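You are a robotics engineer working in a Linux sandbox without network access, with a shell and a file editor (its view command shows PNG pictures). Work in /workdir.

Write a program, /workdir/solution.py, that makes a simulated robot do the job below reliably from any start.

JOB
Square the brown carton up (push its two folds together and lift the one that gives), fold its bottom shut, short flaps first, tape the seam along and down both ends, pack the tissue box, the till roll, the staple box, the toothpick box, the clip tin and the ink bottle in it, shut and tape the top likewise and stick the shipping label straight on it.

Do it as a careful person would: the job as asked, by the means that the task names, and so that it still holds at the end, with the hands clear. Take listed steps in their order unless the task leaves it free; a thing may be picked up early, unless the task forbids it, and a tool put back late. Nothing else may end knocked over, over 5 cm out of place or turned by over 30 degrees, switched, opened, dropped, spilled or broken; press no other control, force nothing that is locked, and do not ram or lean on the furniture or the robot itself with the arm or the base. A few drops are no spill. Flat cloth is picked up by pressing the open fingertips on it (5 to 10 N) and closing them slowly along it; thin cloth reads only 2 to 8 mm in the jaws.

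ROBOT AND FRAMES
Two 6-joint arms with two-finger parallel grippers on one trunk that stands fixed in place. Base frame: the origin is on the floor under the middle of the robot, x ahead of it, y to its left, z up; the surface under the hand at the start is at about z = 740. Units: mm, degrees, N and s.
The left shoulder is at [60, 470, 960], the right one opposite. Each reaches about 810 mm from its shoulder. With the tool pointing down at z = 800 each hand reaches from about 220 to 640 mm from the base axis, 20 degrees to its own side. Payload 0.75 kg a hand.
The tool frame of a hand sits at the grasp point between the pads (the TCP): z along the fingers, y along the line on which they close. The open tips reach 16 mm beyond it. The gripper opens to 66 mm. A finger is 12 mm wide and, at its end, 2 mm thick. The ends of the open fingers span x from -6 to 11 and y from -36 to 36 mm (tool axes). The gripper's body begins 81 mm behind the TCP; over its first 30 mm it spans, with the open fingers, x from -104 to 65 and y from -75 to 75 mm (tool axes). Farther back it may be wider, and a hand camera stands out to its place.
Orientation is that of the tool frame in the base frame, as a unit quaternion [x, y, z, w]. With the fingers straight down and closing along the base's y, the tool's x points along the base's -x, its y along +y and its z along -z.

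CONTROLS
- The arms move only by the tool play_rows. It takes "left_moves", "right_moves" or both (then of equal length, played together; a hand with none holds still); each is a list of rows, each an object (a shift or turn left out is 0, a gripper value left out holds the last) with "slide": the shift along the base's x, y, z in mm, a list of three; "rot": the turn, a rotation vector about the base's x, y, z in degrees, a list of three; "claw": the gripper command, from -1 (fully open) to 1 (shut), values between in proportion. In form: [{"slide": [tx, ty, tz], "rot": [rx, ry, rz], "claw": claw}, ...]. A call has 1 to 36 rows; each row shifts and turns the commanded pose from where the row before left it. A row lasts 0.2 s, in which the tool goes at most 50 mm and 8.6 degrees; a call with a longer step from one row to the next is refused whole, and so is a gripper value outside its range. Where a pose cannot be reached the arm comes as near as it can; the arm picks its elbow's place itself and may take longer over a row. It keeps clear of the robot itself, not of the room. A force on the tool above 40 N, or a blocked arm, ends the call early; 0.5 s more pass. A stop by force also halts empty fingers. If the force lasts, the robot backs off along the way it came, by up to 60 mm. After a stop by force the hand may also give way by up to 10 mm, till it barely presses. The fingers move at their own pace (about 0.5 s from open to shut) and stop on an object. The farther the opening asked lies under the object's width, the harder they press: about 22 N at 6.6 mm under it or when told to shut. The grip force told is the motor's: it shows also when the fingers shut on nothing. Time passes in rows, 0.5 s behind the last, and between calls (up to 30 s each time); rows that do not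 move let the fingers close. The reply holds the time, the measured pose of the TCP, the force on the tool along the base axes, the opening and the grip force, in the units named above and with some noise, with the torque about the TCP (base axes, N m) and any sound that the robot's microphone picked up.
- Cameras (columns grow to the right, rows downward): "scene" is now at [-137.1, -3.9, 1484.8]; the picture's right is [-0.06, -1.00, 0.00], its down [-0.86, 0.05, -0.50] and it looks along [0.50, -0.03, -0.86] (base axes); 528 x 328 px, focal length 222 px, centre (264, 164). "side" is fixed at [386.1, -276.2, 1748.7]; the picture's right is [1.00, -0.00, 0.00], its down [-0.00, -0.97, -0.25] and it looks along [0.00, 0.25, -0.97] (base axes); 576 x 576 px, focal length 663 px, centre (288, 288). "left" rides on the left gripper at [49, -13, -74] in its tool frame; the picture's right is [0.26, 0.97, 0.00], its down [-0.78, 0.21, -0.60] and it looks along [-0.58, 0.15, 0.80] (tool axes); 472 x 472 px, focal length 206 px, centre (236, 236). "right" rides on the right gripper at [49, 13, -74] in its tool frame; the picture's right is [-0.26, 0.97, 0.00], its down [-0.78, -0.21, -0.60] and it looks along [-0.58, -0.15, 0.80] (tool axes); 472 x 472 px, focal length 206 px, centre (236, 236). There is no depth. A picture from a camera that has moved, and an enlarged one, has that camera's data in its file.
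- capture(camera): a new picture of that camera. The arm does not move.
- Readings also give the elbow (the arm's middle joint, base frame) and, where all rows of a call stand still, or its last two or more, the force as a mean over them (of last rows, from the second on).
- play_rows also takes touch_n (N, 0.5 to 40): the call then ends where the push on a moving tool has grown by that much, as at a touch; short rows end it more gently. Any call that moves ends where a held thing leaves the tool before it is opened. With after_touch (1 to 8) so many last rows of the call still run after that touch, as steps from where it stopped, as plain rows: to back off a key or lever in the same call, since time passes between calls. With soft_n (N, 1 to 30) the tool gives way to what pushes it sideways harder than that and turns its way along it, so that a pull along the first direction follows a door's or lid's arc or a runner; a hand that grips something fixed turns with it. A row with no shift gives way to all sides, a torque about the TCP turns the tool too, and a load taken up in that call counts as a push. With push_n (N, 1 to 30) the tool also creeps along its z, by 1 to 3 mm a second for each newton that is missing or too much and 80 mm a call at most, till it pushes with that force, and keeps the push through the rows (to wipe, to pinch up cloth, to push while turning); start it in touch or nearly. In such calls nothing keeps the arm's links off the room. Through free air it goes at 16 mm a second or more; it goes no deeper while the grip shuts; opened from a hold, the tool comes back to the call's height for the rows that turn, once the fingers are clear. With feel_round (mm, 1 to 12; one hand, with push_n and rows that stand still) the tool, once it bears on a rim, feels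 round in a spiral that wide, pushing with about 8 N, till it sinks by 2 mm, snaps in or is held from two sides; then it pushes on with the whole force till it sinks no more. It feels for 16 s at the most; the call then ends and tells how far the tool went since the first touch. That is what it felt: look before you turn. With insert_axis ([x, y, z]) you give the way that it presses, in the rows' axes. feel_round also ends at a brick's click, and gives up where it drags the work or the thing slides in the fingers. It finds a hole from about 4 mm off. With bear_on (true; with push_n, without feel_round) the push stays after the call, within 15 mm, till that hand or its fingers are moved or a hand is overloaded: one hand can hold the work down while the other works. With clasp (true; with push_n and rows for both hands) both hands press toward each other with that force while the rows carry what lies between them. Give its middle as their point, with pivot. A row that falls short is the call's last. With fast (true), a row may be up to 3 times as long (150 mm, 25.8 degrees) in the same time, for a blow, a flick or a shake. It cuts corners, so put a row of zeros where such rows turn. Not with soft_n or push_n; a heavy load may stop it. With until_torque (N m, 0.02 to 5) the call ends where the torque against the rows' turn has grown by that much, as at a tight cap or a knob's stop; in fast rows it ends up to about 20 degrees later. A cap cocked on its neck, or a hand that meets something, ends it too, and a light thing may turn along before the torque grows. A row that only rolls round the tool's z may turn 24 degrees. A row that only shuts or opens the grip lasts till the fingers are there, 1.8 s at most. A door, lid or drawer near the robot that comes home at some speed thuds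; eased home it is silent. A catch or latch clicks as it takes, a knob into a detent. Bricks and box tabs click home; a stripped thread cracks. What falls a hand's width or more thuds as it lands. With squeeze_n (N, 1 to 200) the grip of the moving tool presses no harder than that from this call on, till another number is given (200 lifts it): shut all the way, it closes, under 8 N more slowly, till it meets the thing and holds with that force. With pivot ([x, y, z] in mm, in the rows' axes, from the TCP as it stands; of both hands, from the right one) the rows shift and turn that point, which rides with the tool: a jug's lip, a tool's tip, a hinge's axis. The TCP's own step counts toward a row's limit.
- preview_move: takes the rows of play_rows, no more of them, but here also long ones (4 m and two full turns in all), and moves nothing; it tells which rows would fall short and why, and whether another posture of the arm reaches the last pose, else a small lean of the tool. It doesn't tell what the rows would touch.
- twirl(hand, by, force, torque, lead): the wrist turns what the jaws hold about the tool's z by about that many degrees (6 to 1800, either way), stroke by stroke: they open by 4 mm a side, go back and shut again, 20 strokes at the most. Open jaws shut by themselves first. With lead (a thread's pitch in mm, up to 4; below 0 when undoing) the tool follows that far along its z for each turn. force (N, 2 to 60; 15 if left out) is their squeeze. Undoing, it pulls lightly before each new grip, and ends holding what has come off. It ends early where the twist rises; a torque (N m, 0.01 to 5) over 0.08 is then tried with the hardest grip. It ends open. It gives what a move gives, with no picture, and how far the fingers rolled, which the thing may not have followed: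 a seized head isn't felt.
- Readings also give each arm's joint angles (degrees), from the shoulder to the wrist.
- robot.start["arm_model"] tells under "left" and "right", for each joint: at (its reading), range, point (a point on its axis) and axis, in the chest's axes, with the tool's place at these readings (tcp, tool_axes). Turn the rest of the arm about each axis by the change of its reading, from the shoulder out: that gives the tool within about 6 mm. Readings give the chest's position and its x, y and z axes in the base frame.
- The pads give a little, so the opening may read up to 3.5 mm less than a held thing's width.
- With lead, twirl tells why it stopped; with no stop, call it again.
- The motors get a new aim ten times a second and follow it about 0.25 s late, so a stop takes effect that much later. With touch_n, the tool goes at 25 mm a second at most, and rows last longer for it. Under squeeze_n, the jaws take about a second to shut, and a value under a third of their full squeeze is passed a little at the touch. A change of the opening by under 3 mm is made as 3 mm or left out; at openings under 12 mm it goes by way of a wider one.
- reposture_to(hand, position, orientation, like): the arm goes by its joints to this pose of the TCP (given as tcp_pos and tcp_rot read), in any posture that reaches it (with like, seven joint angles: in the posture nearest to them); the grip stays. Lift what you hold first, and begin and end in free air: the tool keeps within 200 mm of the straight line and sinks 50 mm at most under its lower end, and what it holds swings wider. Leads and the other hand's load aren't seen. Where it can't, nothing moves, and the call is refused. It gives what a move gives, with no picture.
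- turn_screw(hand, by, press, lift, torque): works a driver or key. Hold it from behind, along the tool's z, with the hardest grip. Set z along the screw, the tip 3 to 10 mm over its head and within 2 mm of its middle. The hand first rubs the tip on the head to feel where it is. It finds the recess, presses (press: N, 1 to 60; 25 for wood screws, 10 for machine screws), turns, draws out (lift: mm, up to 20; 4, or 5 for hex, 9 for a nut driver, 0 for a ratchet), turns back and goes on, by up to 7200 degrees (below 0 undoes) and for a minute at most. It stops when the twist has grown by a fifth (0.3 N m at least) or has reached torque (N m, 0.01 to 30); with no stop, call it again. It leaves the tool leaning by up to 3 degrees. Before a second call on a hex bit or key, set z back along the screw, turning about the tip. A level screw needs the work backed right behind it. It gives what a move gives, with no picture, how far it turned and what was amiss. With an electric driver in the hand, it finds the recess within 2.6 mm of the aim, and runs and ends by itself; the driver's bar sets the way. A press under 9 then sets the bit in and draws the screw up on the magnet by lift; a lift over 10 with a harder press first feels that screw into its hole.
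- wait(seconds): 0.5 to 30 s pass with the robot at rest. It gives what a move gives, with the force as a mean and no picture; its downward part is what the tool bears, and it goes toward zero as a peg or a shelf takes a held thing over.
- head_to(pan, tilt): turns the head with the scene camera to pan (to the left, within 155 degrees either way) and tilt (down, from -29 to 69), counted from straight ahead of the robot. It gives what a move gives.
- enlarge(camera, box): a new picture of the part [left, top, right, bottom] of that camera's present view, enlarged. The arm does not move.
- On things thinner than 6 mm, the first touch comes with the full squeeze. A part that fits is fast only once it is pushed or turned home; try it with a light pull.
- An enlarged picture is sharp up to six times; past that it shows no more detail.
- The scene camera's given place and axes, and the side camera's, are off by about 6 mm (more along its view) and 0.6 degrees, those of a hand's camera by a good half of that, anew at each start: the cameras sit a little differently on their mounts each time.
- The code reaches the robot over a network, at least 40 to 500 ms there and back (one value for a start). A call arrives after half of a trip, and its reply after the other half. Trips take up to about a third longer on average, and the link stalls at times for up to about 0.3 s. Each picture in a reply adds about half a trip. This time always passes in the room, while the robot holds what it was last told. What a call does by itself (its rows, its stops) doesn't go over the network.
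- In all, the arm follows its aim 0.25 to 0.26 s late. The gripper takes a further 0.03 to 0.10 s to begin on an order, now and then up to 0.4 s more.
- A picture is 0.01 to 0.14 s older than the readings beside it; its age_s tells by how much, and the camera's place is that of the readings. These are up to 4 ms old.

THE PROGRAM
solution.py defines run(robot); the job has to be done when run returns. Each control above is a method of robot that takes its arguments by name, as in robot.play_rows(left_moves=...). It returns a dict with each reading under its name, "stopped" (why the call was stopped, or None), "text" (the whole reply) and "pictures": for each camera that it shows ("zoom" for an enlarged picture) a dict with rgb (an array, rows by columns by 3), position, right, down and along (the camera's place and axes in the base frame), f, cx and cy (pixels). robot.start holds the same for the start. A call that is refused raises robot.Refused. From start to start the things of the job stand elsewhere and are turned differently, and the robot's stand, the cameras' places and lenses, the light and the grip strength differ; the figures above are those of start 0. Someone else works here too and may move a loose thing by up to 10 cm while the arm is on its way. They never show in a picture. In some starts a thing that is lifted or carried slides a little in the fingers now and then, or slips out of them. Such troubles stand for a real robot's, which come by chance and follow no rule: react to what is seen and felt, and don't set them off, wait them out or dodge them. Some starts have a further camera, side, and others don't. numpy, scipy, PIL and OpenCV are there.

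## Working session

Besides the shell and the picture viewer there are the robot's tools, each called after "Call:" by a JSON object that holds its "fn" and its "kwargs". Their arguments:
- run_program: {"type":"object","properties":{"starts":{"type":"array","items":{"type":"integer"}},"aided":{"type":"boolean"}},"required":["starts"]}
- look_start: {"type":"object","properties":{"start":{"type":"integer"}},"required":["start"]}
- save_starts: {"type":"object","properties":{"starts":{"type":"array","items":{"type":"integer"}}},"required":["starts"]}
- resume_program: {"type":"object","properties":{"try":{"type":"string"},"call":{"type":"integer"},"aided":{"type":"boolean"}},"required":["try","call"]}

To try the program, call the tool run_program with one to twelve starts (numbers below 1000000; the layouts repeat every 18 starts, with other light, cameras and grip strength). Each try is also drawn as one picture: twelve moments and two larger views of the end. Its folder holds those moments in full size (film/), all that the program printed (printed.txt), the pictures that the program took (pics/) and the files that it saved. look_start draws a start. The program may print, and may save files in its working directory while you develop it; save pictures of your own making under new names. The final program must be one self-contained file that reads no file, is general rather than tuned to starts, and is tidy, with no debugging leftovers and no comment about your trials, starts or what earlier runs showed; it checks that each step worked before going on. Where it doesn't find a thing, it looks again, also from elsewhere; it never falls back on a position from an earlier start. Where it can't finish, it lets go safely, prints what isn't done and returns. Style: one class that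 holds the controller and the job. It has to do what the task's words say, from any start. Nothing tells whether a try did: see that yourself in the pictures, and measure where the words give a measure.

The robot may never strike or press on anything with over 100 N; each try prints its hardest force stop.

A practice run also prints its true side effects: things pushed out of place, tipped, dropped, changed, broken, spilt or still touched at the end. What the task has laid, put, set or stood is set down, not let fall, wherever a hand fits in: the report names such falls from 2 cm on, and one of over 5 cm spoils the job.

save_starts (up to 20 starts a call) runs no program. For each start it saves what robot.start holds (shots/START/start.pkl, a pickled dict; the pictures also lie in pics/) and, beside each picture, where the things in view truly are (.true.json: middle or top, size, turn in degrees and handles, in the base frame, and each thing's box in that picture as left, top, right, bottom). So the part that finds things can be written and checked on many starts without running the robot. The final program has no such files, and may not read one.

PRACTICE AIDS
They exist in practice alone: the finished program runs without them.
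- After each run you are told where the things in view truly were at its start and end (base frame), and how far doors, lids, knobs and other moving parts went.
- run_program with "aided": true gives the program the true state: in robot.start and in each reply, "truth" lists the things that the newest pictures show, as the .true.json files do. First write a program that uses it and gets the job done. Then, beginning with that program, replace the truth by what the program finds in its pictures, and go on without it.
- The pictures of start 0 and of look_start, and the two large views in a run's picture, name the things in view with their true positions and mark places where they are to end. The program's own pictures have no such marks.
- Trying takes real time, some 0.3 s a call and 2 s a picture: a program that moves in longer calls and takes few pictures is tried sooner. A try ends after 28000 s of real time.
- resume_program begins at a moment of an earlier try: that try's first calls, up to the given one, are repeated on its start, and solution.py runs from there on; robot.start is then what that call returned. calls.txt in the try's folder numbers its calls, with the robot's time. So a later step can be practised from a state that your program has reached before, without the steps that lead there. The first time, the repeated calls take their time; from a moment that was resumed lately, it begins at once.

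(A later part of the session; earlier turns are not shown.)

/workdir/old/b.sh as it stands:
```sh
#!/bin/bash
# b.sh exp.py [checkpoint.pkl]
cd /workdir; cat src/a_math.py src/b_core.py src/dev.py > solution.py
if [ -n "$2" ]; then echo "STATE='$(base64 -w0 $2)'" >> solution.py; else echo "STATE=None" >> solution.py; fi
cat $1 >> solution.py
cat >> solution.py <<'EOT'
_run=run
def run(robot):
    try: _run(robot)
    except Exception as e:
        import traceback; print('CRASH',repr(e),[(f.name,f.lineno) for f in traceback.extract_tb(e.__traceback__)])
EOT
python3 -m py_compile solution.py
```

View /workdir/out/m.png

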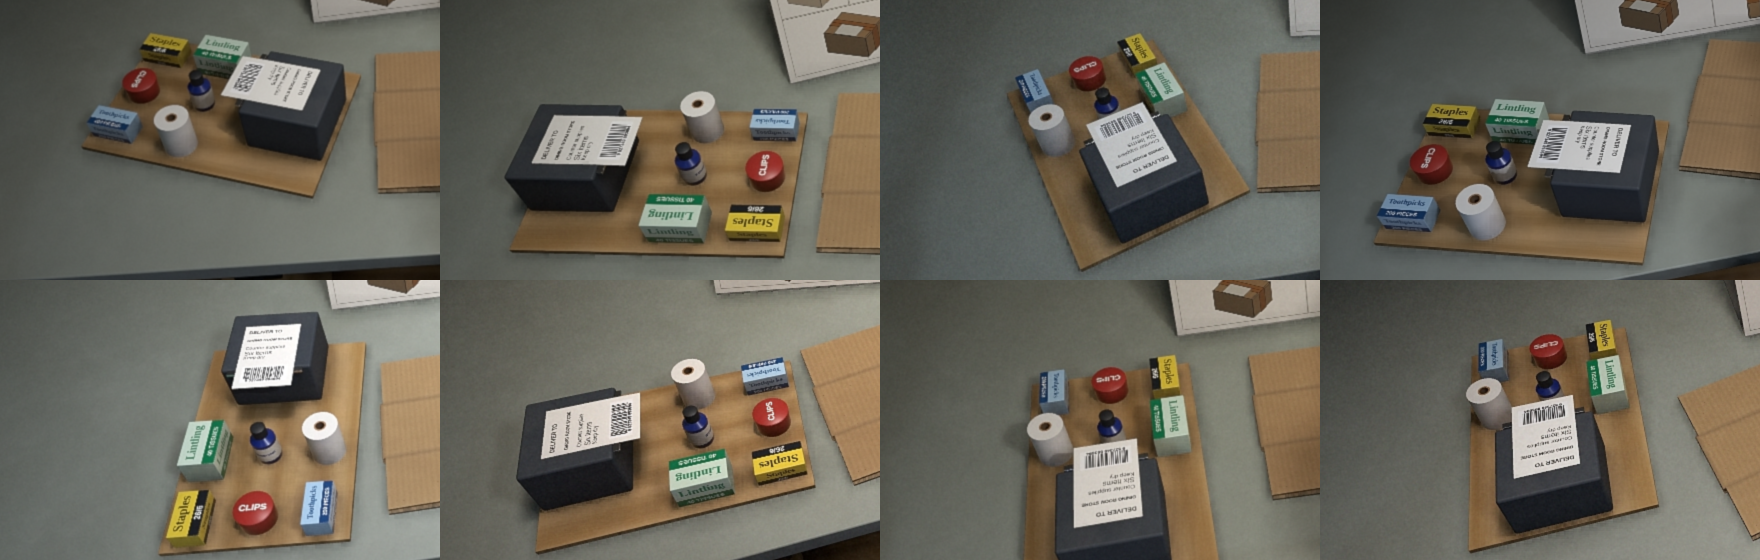

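```bash
cd /workdir && ls && wc -l src/*.py && cat b.sh v.sh && cat src/1_math.py
```

```text
__pycache__
b.sh
e.py
kin.py
lib0.py
old
out
pics
runs
shots
solution.py
src
start0
tools
v.sh
  199 src/1_math.py
  195 src/2_sight.py
  224 src/3_motion.py
   93 src/4_look.py
   71 src/dev.py
  782 total
#!/bin/bash
# b.sh exp.py [checkpoint.pkl]
cd /workdir; cat src/[0-9]*.py src/dev.py > solution.py
if [ -n "$2" ]; then echo "STATE='$(base64 -w0 $2)'" >> solution.py; else echo "STATE=None" >> solution.py; fi
cat $1 >> solution.py
cat >> solution.py <<'EOT'
_run=run
def run(robot):
    try: _run(robot)
    except Exception as e:
        print('CRASH',repr(e),[(f.name,f.lineno) for f in traceback.extract_tb(e.__traceback__)][2:])
    robot.head_to(pan=120,tilt=-20)
EOT
python3 -m py_compile solution.py
#!/bin/bash
# v.sh n cols scale : log + last n pics of the newest run
cd /workdir; R=$(ls -d runs/* | tail -1); echo $R; cut -c1-190 $R/log.txt | tail -${4:-70}
python3 tools/mont.py ${2:-3} ${3:-1} $(ls $R/pics/*.png | sort -V | tail -${1:-3})
import math
from collections import namedtuple

import cv2
import numpy as np
from scipy.ndimage import gaussian_filter1d
from scipy.optimize import least_squares
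from scipy.spatial.distance import cdist
from scipy.spatial.transform import Rotation

HANDS = ("left", "right")
TABLE = 740.0
TIP = 16.0


def vec(*v):
    return np.array(v, float)


X, Y, Z = np.eye(3)
DOWN = np.diag([-1.0, 1.0, -1.0])


def norm(v):
    return float(np.linalg.norm(v))


def unit(v):
    return np.asarray(v, float) / np.linalg.norm(v)


def cos(a):
    return math.cos(math.radians(a))


def sin(a):
    return math.sin(math.radians(a))


def heading(v):
    return math.degrees(math.atan2(v[1], v[0]))


def wrap(a, period=360.0):
    return (a + period / 2) % period - period / 2


def turn(v):
    """Rotation matrix of a rotation vector in degrees."""
    return cv2.Rodrigues(np.radians(np.asarray(v, float)))[0]


def turn_of(R):
    return np.degrees(Rotation.from_matrix(R).as_rotvec())


def Rx(a):
    c, s = cos(a), sin(a)
    return np.array([[1, 0, 0], [0, c, -s], [0, s, c]])


def Ry(a):
    c, s = cos(a), sin(a)
    return np.array([[c, 0, s], [0, 1, 0], [-s, 0, c]])


def Rz(a):
    c, s = cos(a), sin(a)
    return np.array([[c, -s, 0], [s, c, 0], [0, 0, 1]])


def axes(z, y):
    """The frame with this z axis whose y axis is nearest to y."""
    z = unit(z)
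    y = unit(y - z * (y @ z))
    return np.column_stack([np.cross(y, z), y, z])


def leaning(toward, tilt, y):
    """Tool axes that point down and, by the tilt, along a level direction."""
    return axes(toward * sin(tilt) - Z * cos(tilt), y)


def tip_at(p, R, point=(0, 0, TIP)):
    """The tool pose that has a point of the tool at p."""
    return p - R @ point, R


def moved(pose, by):
    return pose[0] + by, pose[1]


def backed(pose, by):
    return moved(pose, -by * pose[1][:, 2])


# Arm kinematics. A posture is the six moving joints in degrees.

UPPER = math.hypot(60, 300)
UPPER_BEND = math.degrees(math.atan2(60, 300))
FORE = 300.0
PALM = 199.7
JOINT_RANGE = np.array([[-175, 175], [-104, 70], [2, 178], [-175, 175], [-105, 126], [-175, 175]], float)
PARK = vec(-15, -17, 108, 0, 89, 0)
JOINT_FRICTION = vec(0.22, 0.55, 0.42, 0.3, 0.14, 0.28)
JOINT_STIFFNESS = vec(70, 215, 190, 25, 70, 10) * 1000 * math.pi / 180


def side(hand):
    return 1 if hand == "right" else -1


def shoulder(hand):
    return vec(60, -470 * side(hand), 960)


def chain(hand, q, foot=np.eye(3)):
    """Elbow, wrist, TCP and tool axes of a posture; foot is the tilt of the arm's mount."""
    g = side(hand)
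    waist = foot @ Rz(g * q[0])
    elbow = shoulder(hand) + waist @ Ry(q[1]) @ vec(60, 0, 300)
    fore = waist @ Ry(q[1] + q[2] - 90)
    wrist = elbow + fore[:, 0] * FORE
    R = fore @ Rx(g * q[3]) @ Ry(q[4]) @ Rx(g * q[5]) @ Ry(90)
    return elbow, wrist, wrist + R[:, 2] * PALM, R


def inverse(hand, p, R, near=None, foot=np.eye(3)):
    """The posture for a tool pose (the one nearest to near), or None out of reach."""
    g = side(hand)
    d, R = (p - R[:, 2] * PALM - shoulder(hand)) @ foot, foot.T @ R
    span = norm(d)
    if not 20 < span < UPPER + FORE - 0.5:
        return None
    lift = math.degrees(math.acos((UPPER ** 2 + span ** 2 - FORE ** 2) / (2 * UPPER * span)))
    bend = 180 - math.degrees(math.acos((UPPER ** 2 + FORE ** 2 - span ** 2) / (2 * UPPER * FORE)))
    q1 = math.degrees(math.atan2(math.hypot(d[0], d[1]), d[2])) - lift - UPPER_BEND
    q2 = bend + UPPER_BEND
    M = (Rz(heading(d)) @ Ry(q1 + q2 - 90)).T @ R @ Ry(-90)
    q = vec(g * heading(d), q1, q2, g * heading((-M[2, 0], M[1, 0])),
            math.degrees(math.acos(max(-1, min(1, M[0, 0])))), g * heading((M[0, 2], M[0, 1])))
    if near is None:
        return q
    both = [q, q * (1, 1, 1, 1, -1, 1) + (0, 0, 0, 180, 0, 180)]
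    return min((near + wrap(c - near) for c in both), key=lambda c: np.abs(c - near).sum())


def margin(q):
    """Degrees that are left to the nearest joint limit."""
    return -99.0 if q is None else float(min((q - JOINT_RANGE[:, 0]).min(), (JOINT_RANGE[:, 1] - q).min()))


def sag(hand, q):
    """How far the soft joints give under the arm's own weight."""
    elbow, wrist, tcp, _ = chain(hand, q)
    out = Rz(side(hand) * q[0])[:, 0]
    e, w, t = ((p - shoulder(hand)) @ out for p in (elbow, wrist, tcp))
    return vec(0, (e + 1.2 * w + 0.8 * t) * 0.95e-3, (1.2 * (w - e) + 0.8 * (t - e)) * 0.92e-3, 0, 0, 0)


def wind_up(hand, q, force, point):
    """How far the joints' commands must lead for a point of the tool to exert a force."""
    g = side(hand)
    elbow, wrist, tcp, R = chain(hand, q)
    across = Rz(g * q[0])[:, 1]
    fore = unit(wrist - elbow)
    pivots = np.array([shoulder(hand), shoulder(hand), elbow, wrist, wrist, wrist])
    spins = np.array([g * Z, across, across, g * fore, turn(g * q[3] * fore) @ across, g * R[:, 2]])
    return np.cross(spins, tcp + R @ point - pivots) @ force / JOINT_STIFFNESS


def slack(q):
    """Degrees that are left to a joint limit, a stretched elbow or a straight wrist."""
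    return -99.0 if q is None else min(margin(q), q[2] - 24, q[4] - 8)


def hand_balls(hand, opening):
    """Balls that fill the gripper, in the tool's axes; the first FINGER_BALLS fill the fingers' ends."""
    finger = ((3.5, 2, 12, 3), (6.5, 5, 0, 4.5), (9.5, 9, -14, 6.5), (12.5, 13.5, -30, 9), (16, 18, -50, 12),
              (14, 18, -68, 12))
    return np.array([(i * x, j * (opening / 2 + y), z, r) for x, y, z, r in finger for i in (-1, 1) for j in (-1, 1)]
                    + [(x, y, -87, 13) for x in (-7, 7) for y in range(-63, 64, 21)]
                    + [(-12, 0, -116, 24), (-52, 0, -116, 18), (-90, 0, -120, 29), (50, 13 * side(hand), -80, 14),
                       (35, 13 * side(hand), -95, 10), (0, 0, -150, 31), (0, 0, -180, 33), (0, 0, -205, 33)])


FINGER_BALLS = 16


def arm_balls(hand, q, foot, tool):
    """The balls of a tool, and of the arm that holds it, in the base frame."""
    elbow, wrist, tcp, R = chain(hand, q, foot)
    part = np.linspace(0.15, 1, 7)[:, None]
    middles = np.vstack([tcp + tool[:, :3] @ R.T, wrist + (elbow - wrist) * part,
                         shoulder(hand) + (elbow - shoulder(hand)) * part[1::2]])
    return np.column_stack([middles, np.r_[tool[:, 3], [34] * 7, [45] * 3]])


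Trouble = RuntimeError
```

```bash
cd /workdir && cat src/2_sight.py src/3_motion.py
```

```text
# Shapes. A block is (axes, middle, half sizes); balls are rows of x, y, z, radius.

LONG, SHORT, FLAP, BOARD = 105.0, 80.0, 80.0, 3.5
HINGE = (50.5, 47.0, 50.5, 47.0)
FRONT, RIGHT, BACK, LEFT = range(4)


def carton(middle, R, corner=90.0, upper=(0, 0, 0, 0), lower=(0, 0, 0, 0)):
    """The carton's panels: wall, upper flap and lower flap of each side. Flaps count inward."""
    a, b = X * LONG, Rz(corner)[:, 0] * SHORT
    blocks = []
    for k, (at, along) in enumerate(((-b, a), (a, b), (b, -a), (-a, -b))):
        S, half = R @ Rz(heading(along)), norm(along)
        at = middle + R @ at - S[:, 1] * BOARD / 2
        blocks.append((S, at, vec(half, BOARD / 2, HINGE[k])))
        for end, fold in ((1, upper[k]), (-1, lower[k])):
            F = S @ Rx(-end * fold)
            blocks.append((F, at + end * (S[:, 2] * HINGE[k] + F[:, 2] * FLAP / 2), vec(half - 3, BOARD / 2, FLAP / 2)))
    return blocks


def flat_carton(x, y, yaw, corner=2.0):
    """The carton lying on its front wall, whose middle is at x, y."""
    R = Rz(yaw) @ Rx(90)
    return carton(vec(x, y, TABLE + BOARD) + R @ Rz(corner)[:, 0] * SHORT, R, corner)


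def standing(x, y, yaw, size, foot=TABLE):
    return Rz(yaw), vec(x, y, foot + size[2] / 2), vec(*size) / 2


def gaps(balls, blocks):
    """The distance from each ball to the nearest block."""
    R, middle, half = map(np.array, zip(*blocks))
    local = (balls[:, :3] @ np.concatenate(R, 1)).reshape(len(balls), -1, 3) - np.einsum("bi,bij->bj", middle, R)
    out = np.abs(local) - half
    return (np.linalg.norm(np.maximum(out, 0), axis=2) + np.minimum(out.max(2), 0)).min(1) - balls[:, 3]


def first_hit(blocks, origin, directions):
    """The multiple of each direction at which its ray meets a block."""
    nearest = np.full(len(directions), np.inf)
    for R, middle, half in blocks:
        o, d = (origin - middle) @ R, directions @ R + 1e-12
        a, b = (-half - o) / d, (half - o) / d
        enter, leave = np.minimum(a, b).max(1), np.maximum(a, b).min(1)
        nearest = np.where((enter < leave) & (enter > 0), np.minimum(nearest, enter), nearest)
    return nearest


def edge_marks(blocks, step):
    """Points on the blocks' edges: the block's number, the point and the edge's direction in its axes."""
    which, points, directions = [], [], []
    for k, (_, _, half) in enumerate(blocks):
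        for axis in np.flatnonzero(half > 5):
            run = np.linspace(3 - half[axis], half[axis] - 3, max(2, int(2 * half[axis] / step)))
            for signs in ((1, 1), (1, -1), (-1, 1), (-1, -1)):
                points.append(np.insert(signs, axis, 0) * half + np.outer(run, np.eye(3)[axis]))
                directions += [np.eye(3)[axis]] * len(run)
                which += [k] * len(run)
    return np.array(which), np.vstack(points), np.array(directions)


def placed(blocks, which, points):
    R, middle, _ = map(np.array, zip(*blocks))
    return middle[which] + np.einsum("nij,nj->ni", R[which], points)


# Pictures. A view is a picture with its camera's place p and axes R (right, down, along).

View = namedtuple("View", "rgb p R f centre")


def view_of(picture):
    R = Rotation.from_matrix(np.column_stack([picture[k] for k in ("right", "down", "along")])).as_matrix()
    rgb = cv2.GaussianBlur(np.asarray(picture["rgb"], np.float32), (0, 0), 0.6)
    return View(rgb, vec(*picture["position"]), R, picture["f"], vec(picture["cx"], picture["cy"]) - 0.5)


def nudged(view, by):
    return view._replace(p=view.p + by[:3], R=turn(by[3:]) @ view.R)


def project(view, points):
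    d = (points - view.p) @ view.R
    return view.centre + view.f * d[..., :2] / np.maximum(d[..., 2:], 1)


def rays(view, pixels):
    return np.concatenate([(pixels - view.centre) / view.f, np.ones_like(pixels[..., :1])], -1) @ view.R.T


def on_level(view, pixels, z):
    d = rays(view, pixels)
    return view.p + d * (z - view.p[2]) / d[..., 2:]


def shown(view, pixels, border=3):
    return ((pixels > border) & (pixels < 2 * view.centre - border)).all(-1)


def sample(image, pixels):
    """The image's values at an array of pixels; 0 outside."""
    grid = np.clip(pixels, -9, 9999).astype(np.float32).reshape(-1, pixels.shape[-2], 2)
    return cv2.remap(image, grid, None, cv2.INTER_LINEAR).reshape(pixels.shape[:-1] + image.shape[2:])


def level_grid(middle, reach, z, step):
    """The points of a level square, with x along the rows and y along the columns."""
    run = np.arange(-reach, reach + step / 2, step)
    return np.stack(np.broadcast_arrays(middle[0] + run[:, None], middle[1] + run, z), -1)


def warmth(rgb):
    """About 0.18 on card and wood, about 0 on grey."""
    return (rgb[..., 0] - rgb[..., 2]) / (rgb.sum(-1) + 25)


def outline(view, blocks, step=8.0):
    """Points on the blocks' outline in a view, with the outward normals in the picture."""
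    which, points, directions = edge_marks(blocks, step)
    at = project(view, placed(blocks, which, points))
    along = project(view, placed(blocks, which, points + directions)) - at
    normal = along[:, ::-1] * (-1, 1) / np.linalg.norm(along, axis=1, keepdims=True)
    a, b, far_a, far_b = (np.isfinite(first_hit(blocks, view.p, rays(view, at + k * normal)))
                          for k in (0.15, -0.15, 8, -8))
    keep = (a != b) & (far_a != far_b) & shown(view, at)
    return which[keep], points[keep], np.where(a[:, None], -normal, normal)[keep]


def card_edges(view, at, normal, reach):
    """Where card gives way to grey along each normal, and whether it does."""
    run = np.arange(-reach - 3, reach + 3.1, 0.5)
    strip = sample(view.rgb, at[:, None] + run[:, None] * normal[:, None])
    warm = warmth(strip)
    fall = -gaussian_filter1d(warm, 1.5, axis=1, order=1)
    i, j = np.arange(len(at)), fall[:, 6:-6].argmax(1) + 6
    found = (warm[i, j - 6] - warm[i, j + 6] > 0.08) & (strip[i, j + 6].mean(1) > 0.3 * strip[i, j - 6].mean(1))
    a, b, c = fall[i, j - 1], fall[i, j], fall[i, j + 1]
    return at + normal * (run[j] + 0.5 * np.clip((a - c) / (2 * (a - 2 * b + c) - 1e-9), -1, 1))[:, None], found


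def register(view, place):
    """The view moved till it sees the flat carton at a place, and that pose's covariance; or None."""
    blocks = flat_carton(*place)
    which, points, normal = outline(view._replace(centre=view.centre * 2), blocks, 16)
    if len(which) < 30:
        return None
    at = project(view, placed(blocks, which, points))
    probes = rays(view, np.array([at - 7 * normal, at + 7 * normal]))
    turns = np.stack(np.meshgrid(*[np.arange(-12, 13, 2.0)] * 3), -1).reshape(-1, 3)
    turned = np.einsum("snj,tji->tsni", probes, Rotation.from_rotvec(np.radians(turns)).as_matrix())
    card = np.clip((warmth(view.rgb) - 0.09) / 0.05, -1, 1) * (view.rgb.mean(2) > 40)
    votes = sample(card, project(view, view.p + turned)).mean(2)
    by = np.r_[0, 0, 0, turns[np.argmax(votes[:, 0] - votes[:, 1])]]
    for reach in (10, 7, 5, 3, 3):
        which, points, normal = outline(nudged(view, by), blocks)
        if len(which) < 50:
            return None
        points = placed(blocks, which, points)
        edge, found = card_edges(view, project(nudged(view, by), points), normal, reach)

        def misses(x):
            return np.r_[((project(nudged(view, x), points) - edge) * normal).sum(1)[found], x[:3] / 25, x[3:] / 8]

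        fit = least_squares(misses, by, loss="cauchy", f_scale=max(0.5, reach / 8))
        by = fit.x
    miss = np.abs(fit.fun[:-6])
    if (miss < 0.7).sum() < 60 or np.median(miss) > 0.3:
        return None
    return nudged(view, by), np.linalg.inv(fit.jac.T @ fit.jac)


def best_match(image, patterns):
    """The pattern that best matches an image somewhere: score, key, and the place of its middle."""
    found = []
    for key, pattern in patterns.items():
        _, score, _, (col, row) = cv2.minMaxLoc(cv2.matchTemplate(image, pattern.astype(np.float32), cv2.TM_CCORR))
        found.append((score, key, (row + len(pattern) // 2, col + len(pattern) // 2)))
    return max(found)


def find_flat_carton(view):
    """The rough place of the flat carton in a view of the table, or None."""
    grid, around = level_grid((480, -150), 560, TABLE + 8, 4), level_grid((0, 0), 256, 0, 4)
    card = np.clip((warmth(sample(view.rgb, project(view, grid))) - 0.09) / 0.05, -1, 1)
    patterns = {}
    for yaw in range(-150, -29, 3):
        out = (np.abs(around @ Rz(yaw))[..., :2] - (185, 130)).max(2)
        inner, outer = out < 0, (out > 0) & (out < 20)
        patterns[yaw] = inner / inner.sum() - outer / outer.sum()
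    score, yaw, cell = best_match(card, patterns)
    return np.r_[(grid[cell] - Rz(yaw)[:, 0] * SHORT)[:2], yaw] if score > 1.1 else None


class Packer:
    """The controller and the job."""

    def __init__(self, robot):
        self.robot = robot
        self.last = robot.start
        self.zero = {h: np.zeros(6) for h in HANDS}
        self.foot = {h: np.eye(3) for h in HANDS}
        self.held = {h: np.zeros((0, 4)) for h in HANDS}
        self.things = {"table": [standing(700, 0, 0, (1100, 3000, 100), TABLE - 100)],
                       "trunk": [standing(-110, 0, 0, (600, 1240, 93)), standing(-150, 0, 0, (160, 200, 900))]}
        self.point = {h: vec(0, 0, TIP) for h in HANDS}
        self.load = {h: (np.zeros(3), np.zeros(3)) for h in HANDS}
        self.aim, self.goal, self.posture, self.lag, self.trim, self.push = {}, {}, {}, {}, {}, {}
        self.mount = {"scene": np.zeros(6)}
        for h in HANDS:
            self.resync(h)
            (p, R), camera = self.pose(h), view_of(robot.start["pictures"][h])
            self.mount[h] = np.r_[(camera.p - p) @ R, turn_of(R.T @ camera.R)]

    # ---- motion ----

    def call(self, name, **args):
        reply = getattr(self.robot, name)(**args)
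        if "left_tcp_pos" in reply:
            self.last = reply
        return reply

    def forward(self, h, q):
        return chain(h, q, self.foot[h])[2:]

    def inverse(self, h, p, R, near=None):
        return inverse(h, p, R, near, self.foot[h])

    def joints(self, h):
        """The true posture: the readings put right by the calibration."""
        coarse = np.delete(vec(*self.last[h + "_joint angles"]), 2)
        R = Rotation.from_quat(self.last[h + "_tcp_rot"]).as_matrix()
        fine = inverse(h, vec(*self.last[h + "_tcp_pos"]), R, coarse)
        return (coarse if fine is None or np.abs(fine - coarse).max() > 2 else fine) + self.zero[h]

    def pose(self, h):
        return self.forward(h, self.joints(h))

    def force(self, h):
        return np.array(self.last[h + "_wrist_force"], float)

    def opening(self, h):
        return float(self.last[h + "_opening"])

    def resync(self, h):
        """Take the arm's command to be where it stands."""
        q = self.joints(h)
        self.posture[h], self.goal[h] = q, self.forward(h, q)
        self.lag[h], self.trim[h], self.push[h] = np.zeros(6), np.zeros(6), np.zeros(3)
        self.aim[h] = chain(h, q - self.zero[h] - sag(h, q))[2:]

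    def row_to(self, h, q):
        """The step of the command that brings the arm to a true posture."""
        self.lag[h] = np.clip(self.lag[h] + 1.5 * (q - self.posture[h]), -JOINT_FRICTION, JOINT_FRICTION)
        self.posture[h] = q
        lead = self.lag[h] + self.trim[h] + wind_up(h, q, self.push[h], self.point[h]) + wind_up(h, q, *self.load[h])
        p, R = chain(h, q - self.zero[h] - sag(h, q) + lead)[2:]
        slide, rot = p - self.aim[h][0], turn_of(R @ self.aim[h][1].T)
        k = min(1.0, 49.5 / max(norm(slide), 1e-9), 8.5 / max(norm(rot), 1e-9))
        self.aim[h] = (self.aim[h][0] + k * slide, turn(k * rot) @ self.aim[h][1])
        return {"slide": (k * slide).tolist(), "rot": (k * rot).tolist()}

    def play(self, postures, jaws=None, hold=0, **options):
        """Runs through lists of postures, one a row; tells why it was stopped, if it was."""
        count = len(next(iter(postures.values())))
        postures = {h: list(qs) + [qs[-1]] * hold for h, qs in postures.items()}
        for first in range(0, count + hold, 36):
            rows = {h: [self.row_to(h, q) for q in qs[first:first + 36]] for h, qs in postures.items()}
            for h, opening in (jaws or {}).items():
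                rows[h][0]["claw"] = 1 - 2 * min(opening, 66) / 66
            reply = self.call("play_rows", **{h + "_moves": r for h, r in rows.items()}, **options)
            if reply["stopped"]:
                for h in postures:
                    self.resync(h)
                return reply["stopped"]
        for h in postures:
            self.goal[h] = self.forward(h, self.posture[h])
        return None

    def trace(self, paths, step=25.0, swing=6.0):
        """Postures along straight lines through lists of tool poses."""
        at = {h: self.goal[h] for h in paths}
        out = {h: [self.posture[h]] for h in paths}
        for poses in zip(*paths.values()):
            legs = {h: (p - at[h][0], turn_of(R @ at[h][1].T)) for h, (p, R) in zip(paths, poses)}
            n = math.ceil(max(1e-3, *(max(norm(d) / step, norm(r) / swing) for d, r in legs.values())))
            for h, (d, r) in legs.items():
                for k in range(1, n + 1):
                    q = self.inverse(h, at[h][0] + d * k / n, turn(r * k / n) @ at[h][1], out[h][-1])
                    if margin(q) < -1:
                        raise Trouble(f"the {h} arm does not reach {np.round(at[h][0] + d * k / n)}")
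                    out[h].append(q)
            at = dict(zip(paths, poses))
        return {h: qs[1:] for h, qs in out.items()}

    def follow(self, paths, step=25.0, swing=6.0, **options):
        return self.play(self.trace(paths, step, swing), **options)

    def move(self, h, p=None, R=None, opening=None, **options):
        pose = (self.goal[h][0] if p is None else p, self.goal[h][1] if R is None else R)
        return self.follow({h: [pose]}, jaws=None if opening is None else {h: opening}, **options)

    def shift(self, h, d, **options):
        return self.move(h, self.goal[h][0] + d, **options)

    def grip(self, h, opening, **options):
        """Sets the jaws to an opening in mm."""
        self.play({h: [self.posture[h]]}, jaws={h: opening}, hold=2, **options)
        return self.opening(h)

    def settle(self, *hands, within=1.5, tries=3):
        """In free air, corrects the command till the tool stands at its goal."""
        for _ in range(tries):
            off = [h for h in hands if norm(self.pose(h)[0] - self.goal[h][0]) > within]
            if not off:
                break
            for h in off:
                miss = self.posture[h] - self.joints(h)
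                lag = np.where(np.abs(miss) > 0.12, 0.8 * np.sign(miss) * JOINT_FRICTION, self.lag[h])
                self.trim[h] = np.clip(self.trim[h] + 0.8 * miss, -6, 6)
                self.lag[h] = lag
            self.play({h: [self.posture[h]] for h in off})

    def swing_to(self, targets, **options):
        """Takes arms through free air to postures, by their joints."""
        n = 1
        for h, q in targets.items():
            way = [self.forward(h, self.posture[h] + (q - self.posture[h]) * k / 8) for k in range(9)]
            for (p0, R0), (p1, R1) in zip(way, way[1:]):
                n = max(n, math.ceil(8 * max(norm(p1 - p0) / 40, norm(turn_of(R1 @ R0.T)) / 7.5)))
        return self.play({h: [self.posture[h] + (q - self.posture[h]) * k / n for k in range(1, n + 1)]
                          for h, q in targets.items()}, **options)

    # ---- planning ----

    def balls(self, h, q=None, opening=None):
        tool = np.vstack([hand_balls(h, self.opening(h) if opening is None else opening), self.held[h]])
        return arm_balls(h, self.posture[h] if q is None else q, self.foot[h], tool)

    def room(self, h, postures, opening=None, touching=(), other=None):
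        """The least clearance of an arm in each posture. Fingers and what they hold may be touching some things."""
        tool = np.vstack([hand_balls(h, self.opening(h) if opening is None else opening), self.held[h]])
        balls = np.array([arm_balls(h, q, self.foot[h], tool) for q in postures])
        flat = balls.reshape(-1, 4)
        gap = gaps(flat, [b for name, bs in self.things.items() if name not in touching for b in bs])
        arm = self.balls(HANDS[h == "left"], other)
        gap = np.minimum(gap, (cdist(flat[:, :3], arm[:, :3]) - arm[:, 3]).min(1) - flat[:, 3] - 12)
        gap = gap.reshape(len(postures), -1).min(1)
        touched = [b for name in touching for b in self.things.get(name, [])]
        if touched:
            body = np.delete(balls, np.r_[:FINGER_BALLS, len(tool) - len(self.held[h]):len(tool)], 1)
            gap = np.minimum(gap, gaps(body.reshape(-1, 4), touched).reshape(len(postures), -1).min(1))
        return gap

    def choose(self, h, what, ways, near=None, want=20.0, least=0.0, **where):
        """Of ways, each (cost, poses, key), the key of the cheapest that is well in reach and clear."""
        rated = []
        for cost, poses, key in ways:
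            qs = [near]
            for pose in poses:
                qs.append(self.inverse(h, *pose, qs[-1]))
                if slack(qs[-1]) < 2:
                    break
            else:
                tight = max(0, 20 - min(map(slack, qs[1:])))
                rated.append((cost + tight ** 2 / 12 + np.abs(qs[1] - self.posture[h]).max() / 60, qs[1:], key))
        best = (np.inf, None)
        for cost, qs, key in sorted(rated, key=lambda way: way[0]):
            if cost > best[0]:
                break
            room = self.room(h, qs, **where).min()
            cost += 60 * (max(0, want - room) / (want - least)) ** 2
            if room > least and cost < best[0]:
                best = (cost, key)
        if best[1] is None:
            raise Trouble(f"the {h} hand finds no way to {what}")
        return best[1]

    def route(self, h, q):
        """Postures by which an arm gets to q clear of everything."""
        def lifted(q):
            p, R = self.forward(h, q)
            home = unit((shoulder(h) - p) * (1, 1, 0))
            shifts = [-R[:, 2] * 60] + [Z * a + home * b for a, b in ((60, 20), (130, 60), (70, 130), (220, 140))]
            return [[]] + [[c] for c in (self.inverse(h, p + d, R, q) for d in shifts) if slack(c) > 0]

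        start = self.posture[h]
        ends = self.room(h, [start, q])
        routes = [[start] + a + via + b + [q] for via in ([], [PARK]) for a in lifted(start) for b in lifted(q)]
        best = (np.inf, None)
        for way in sorted(routes, key=lambda w: sum(norm((a - b)[:5] * (3, 3, 2, 1, 1)) for a, b in zip(w, w[1:]))):
            qs = np.vstack([np.linspace(a, b, 2 + int(np.abs((a - b) * (9, 9, 8, 3, 3, 2)).max() / 20))
                            for a, b in zip(way, way[1:])])
            gone = np.r_[0, np.cumsum(np.linalg.norm(np.diff([self.forward(h, c)[0] for c in qs], axis=0), axis=1))]
            need = np.minimum(25, np.minimum(ends[0] + gone / 6, ends[1] + (gone[-1] - gone) / 6) - 3)
            lack = (need - self.room(h, qs)).max()
            if lack <= 0:
                return way[1:]
            best = min(best, (lack, way), key=lambda c: c[0])
        if best[0] > 15:
            raise Trouble(f"the {h} arm finds no clear way")
        return best[1][1:]

    def go(self, h, pose, opening=None):
        """Takes an arm through free air to a tool pose or a posture."""
        q = self.inverse(h, *pose) if len(pose) == 2 else pose
        if margin(q) < 0:
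            raise Trouble(f"the {h} arm does not reach {np.round(pose[0])}")
        for via in self.route(h, q):
            if self.swing_to({h: via}, jaws=None if opening is None or via is not q else {h: opening}):
                raise Trouble(f"the {h} arm was stopped on its way")

    def park(self, *hands):
        for h in hands:
            if np.abs(self.posture[h] - PARK).max() > 1:
                self.go(h, PARK)
```

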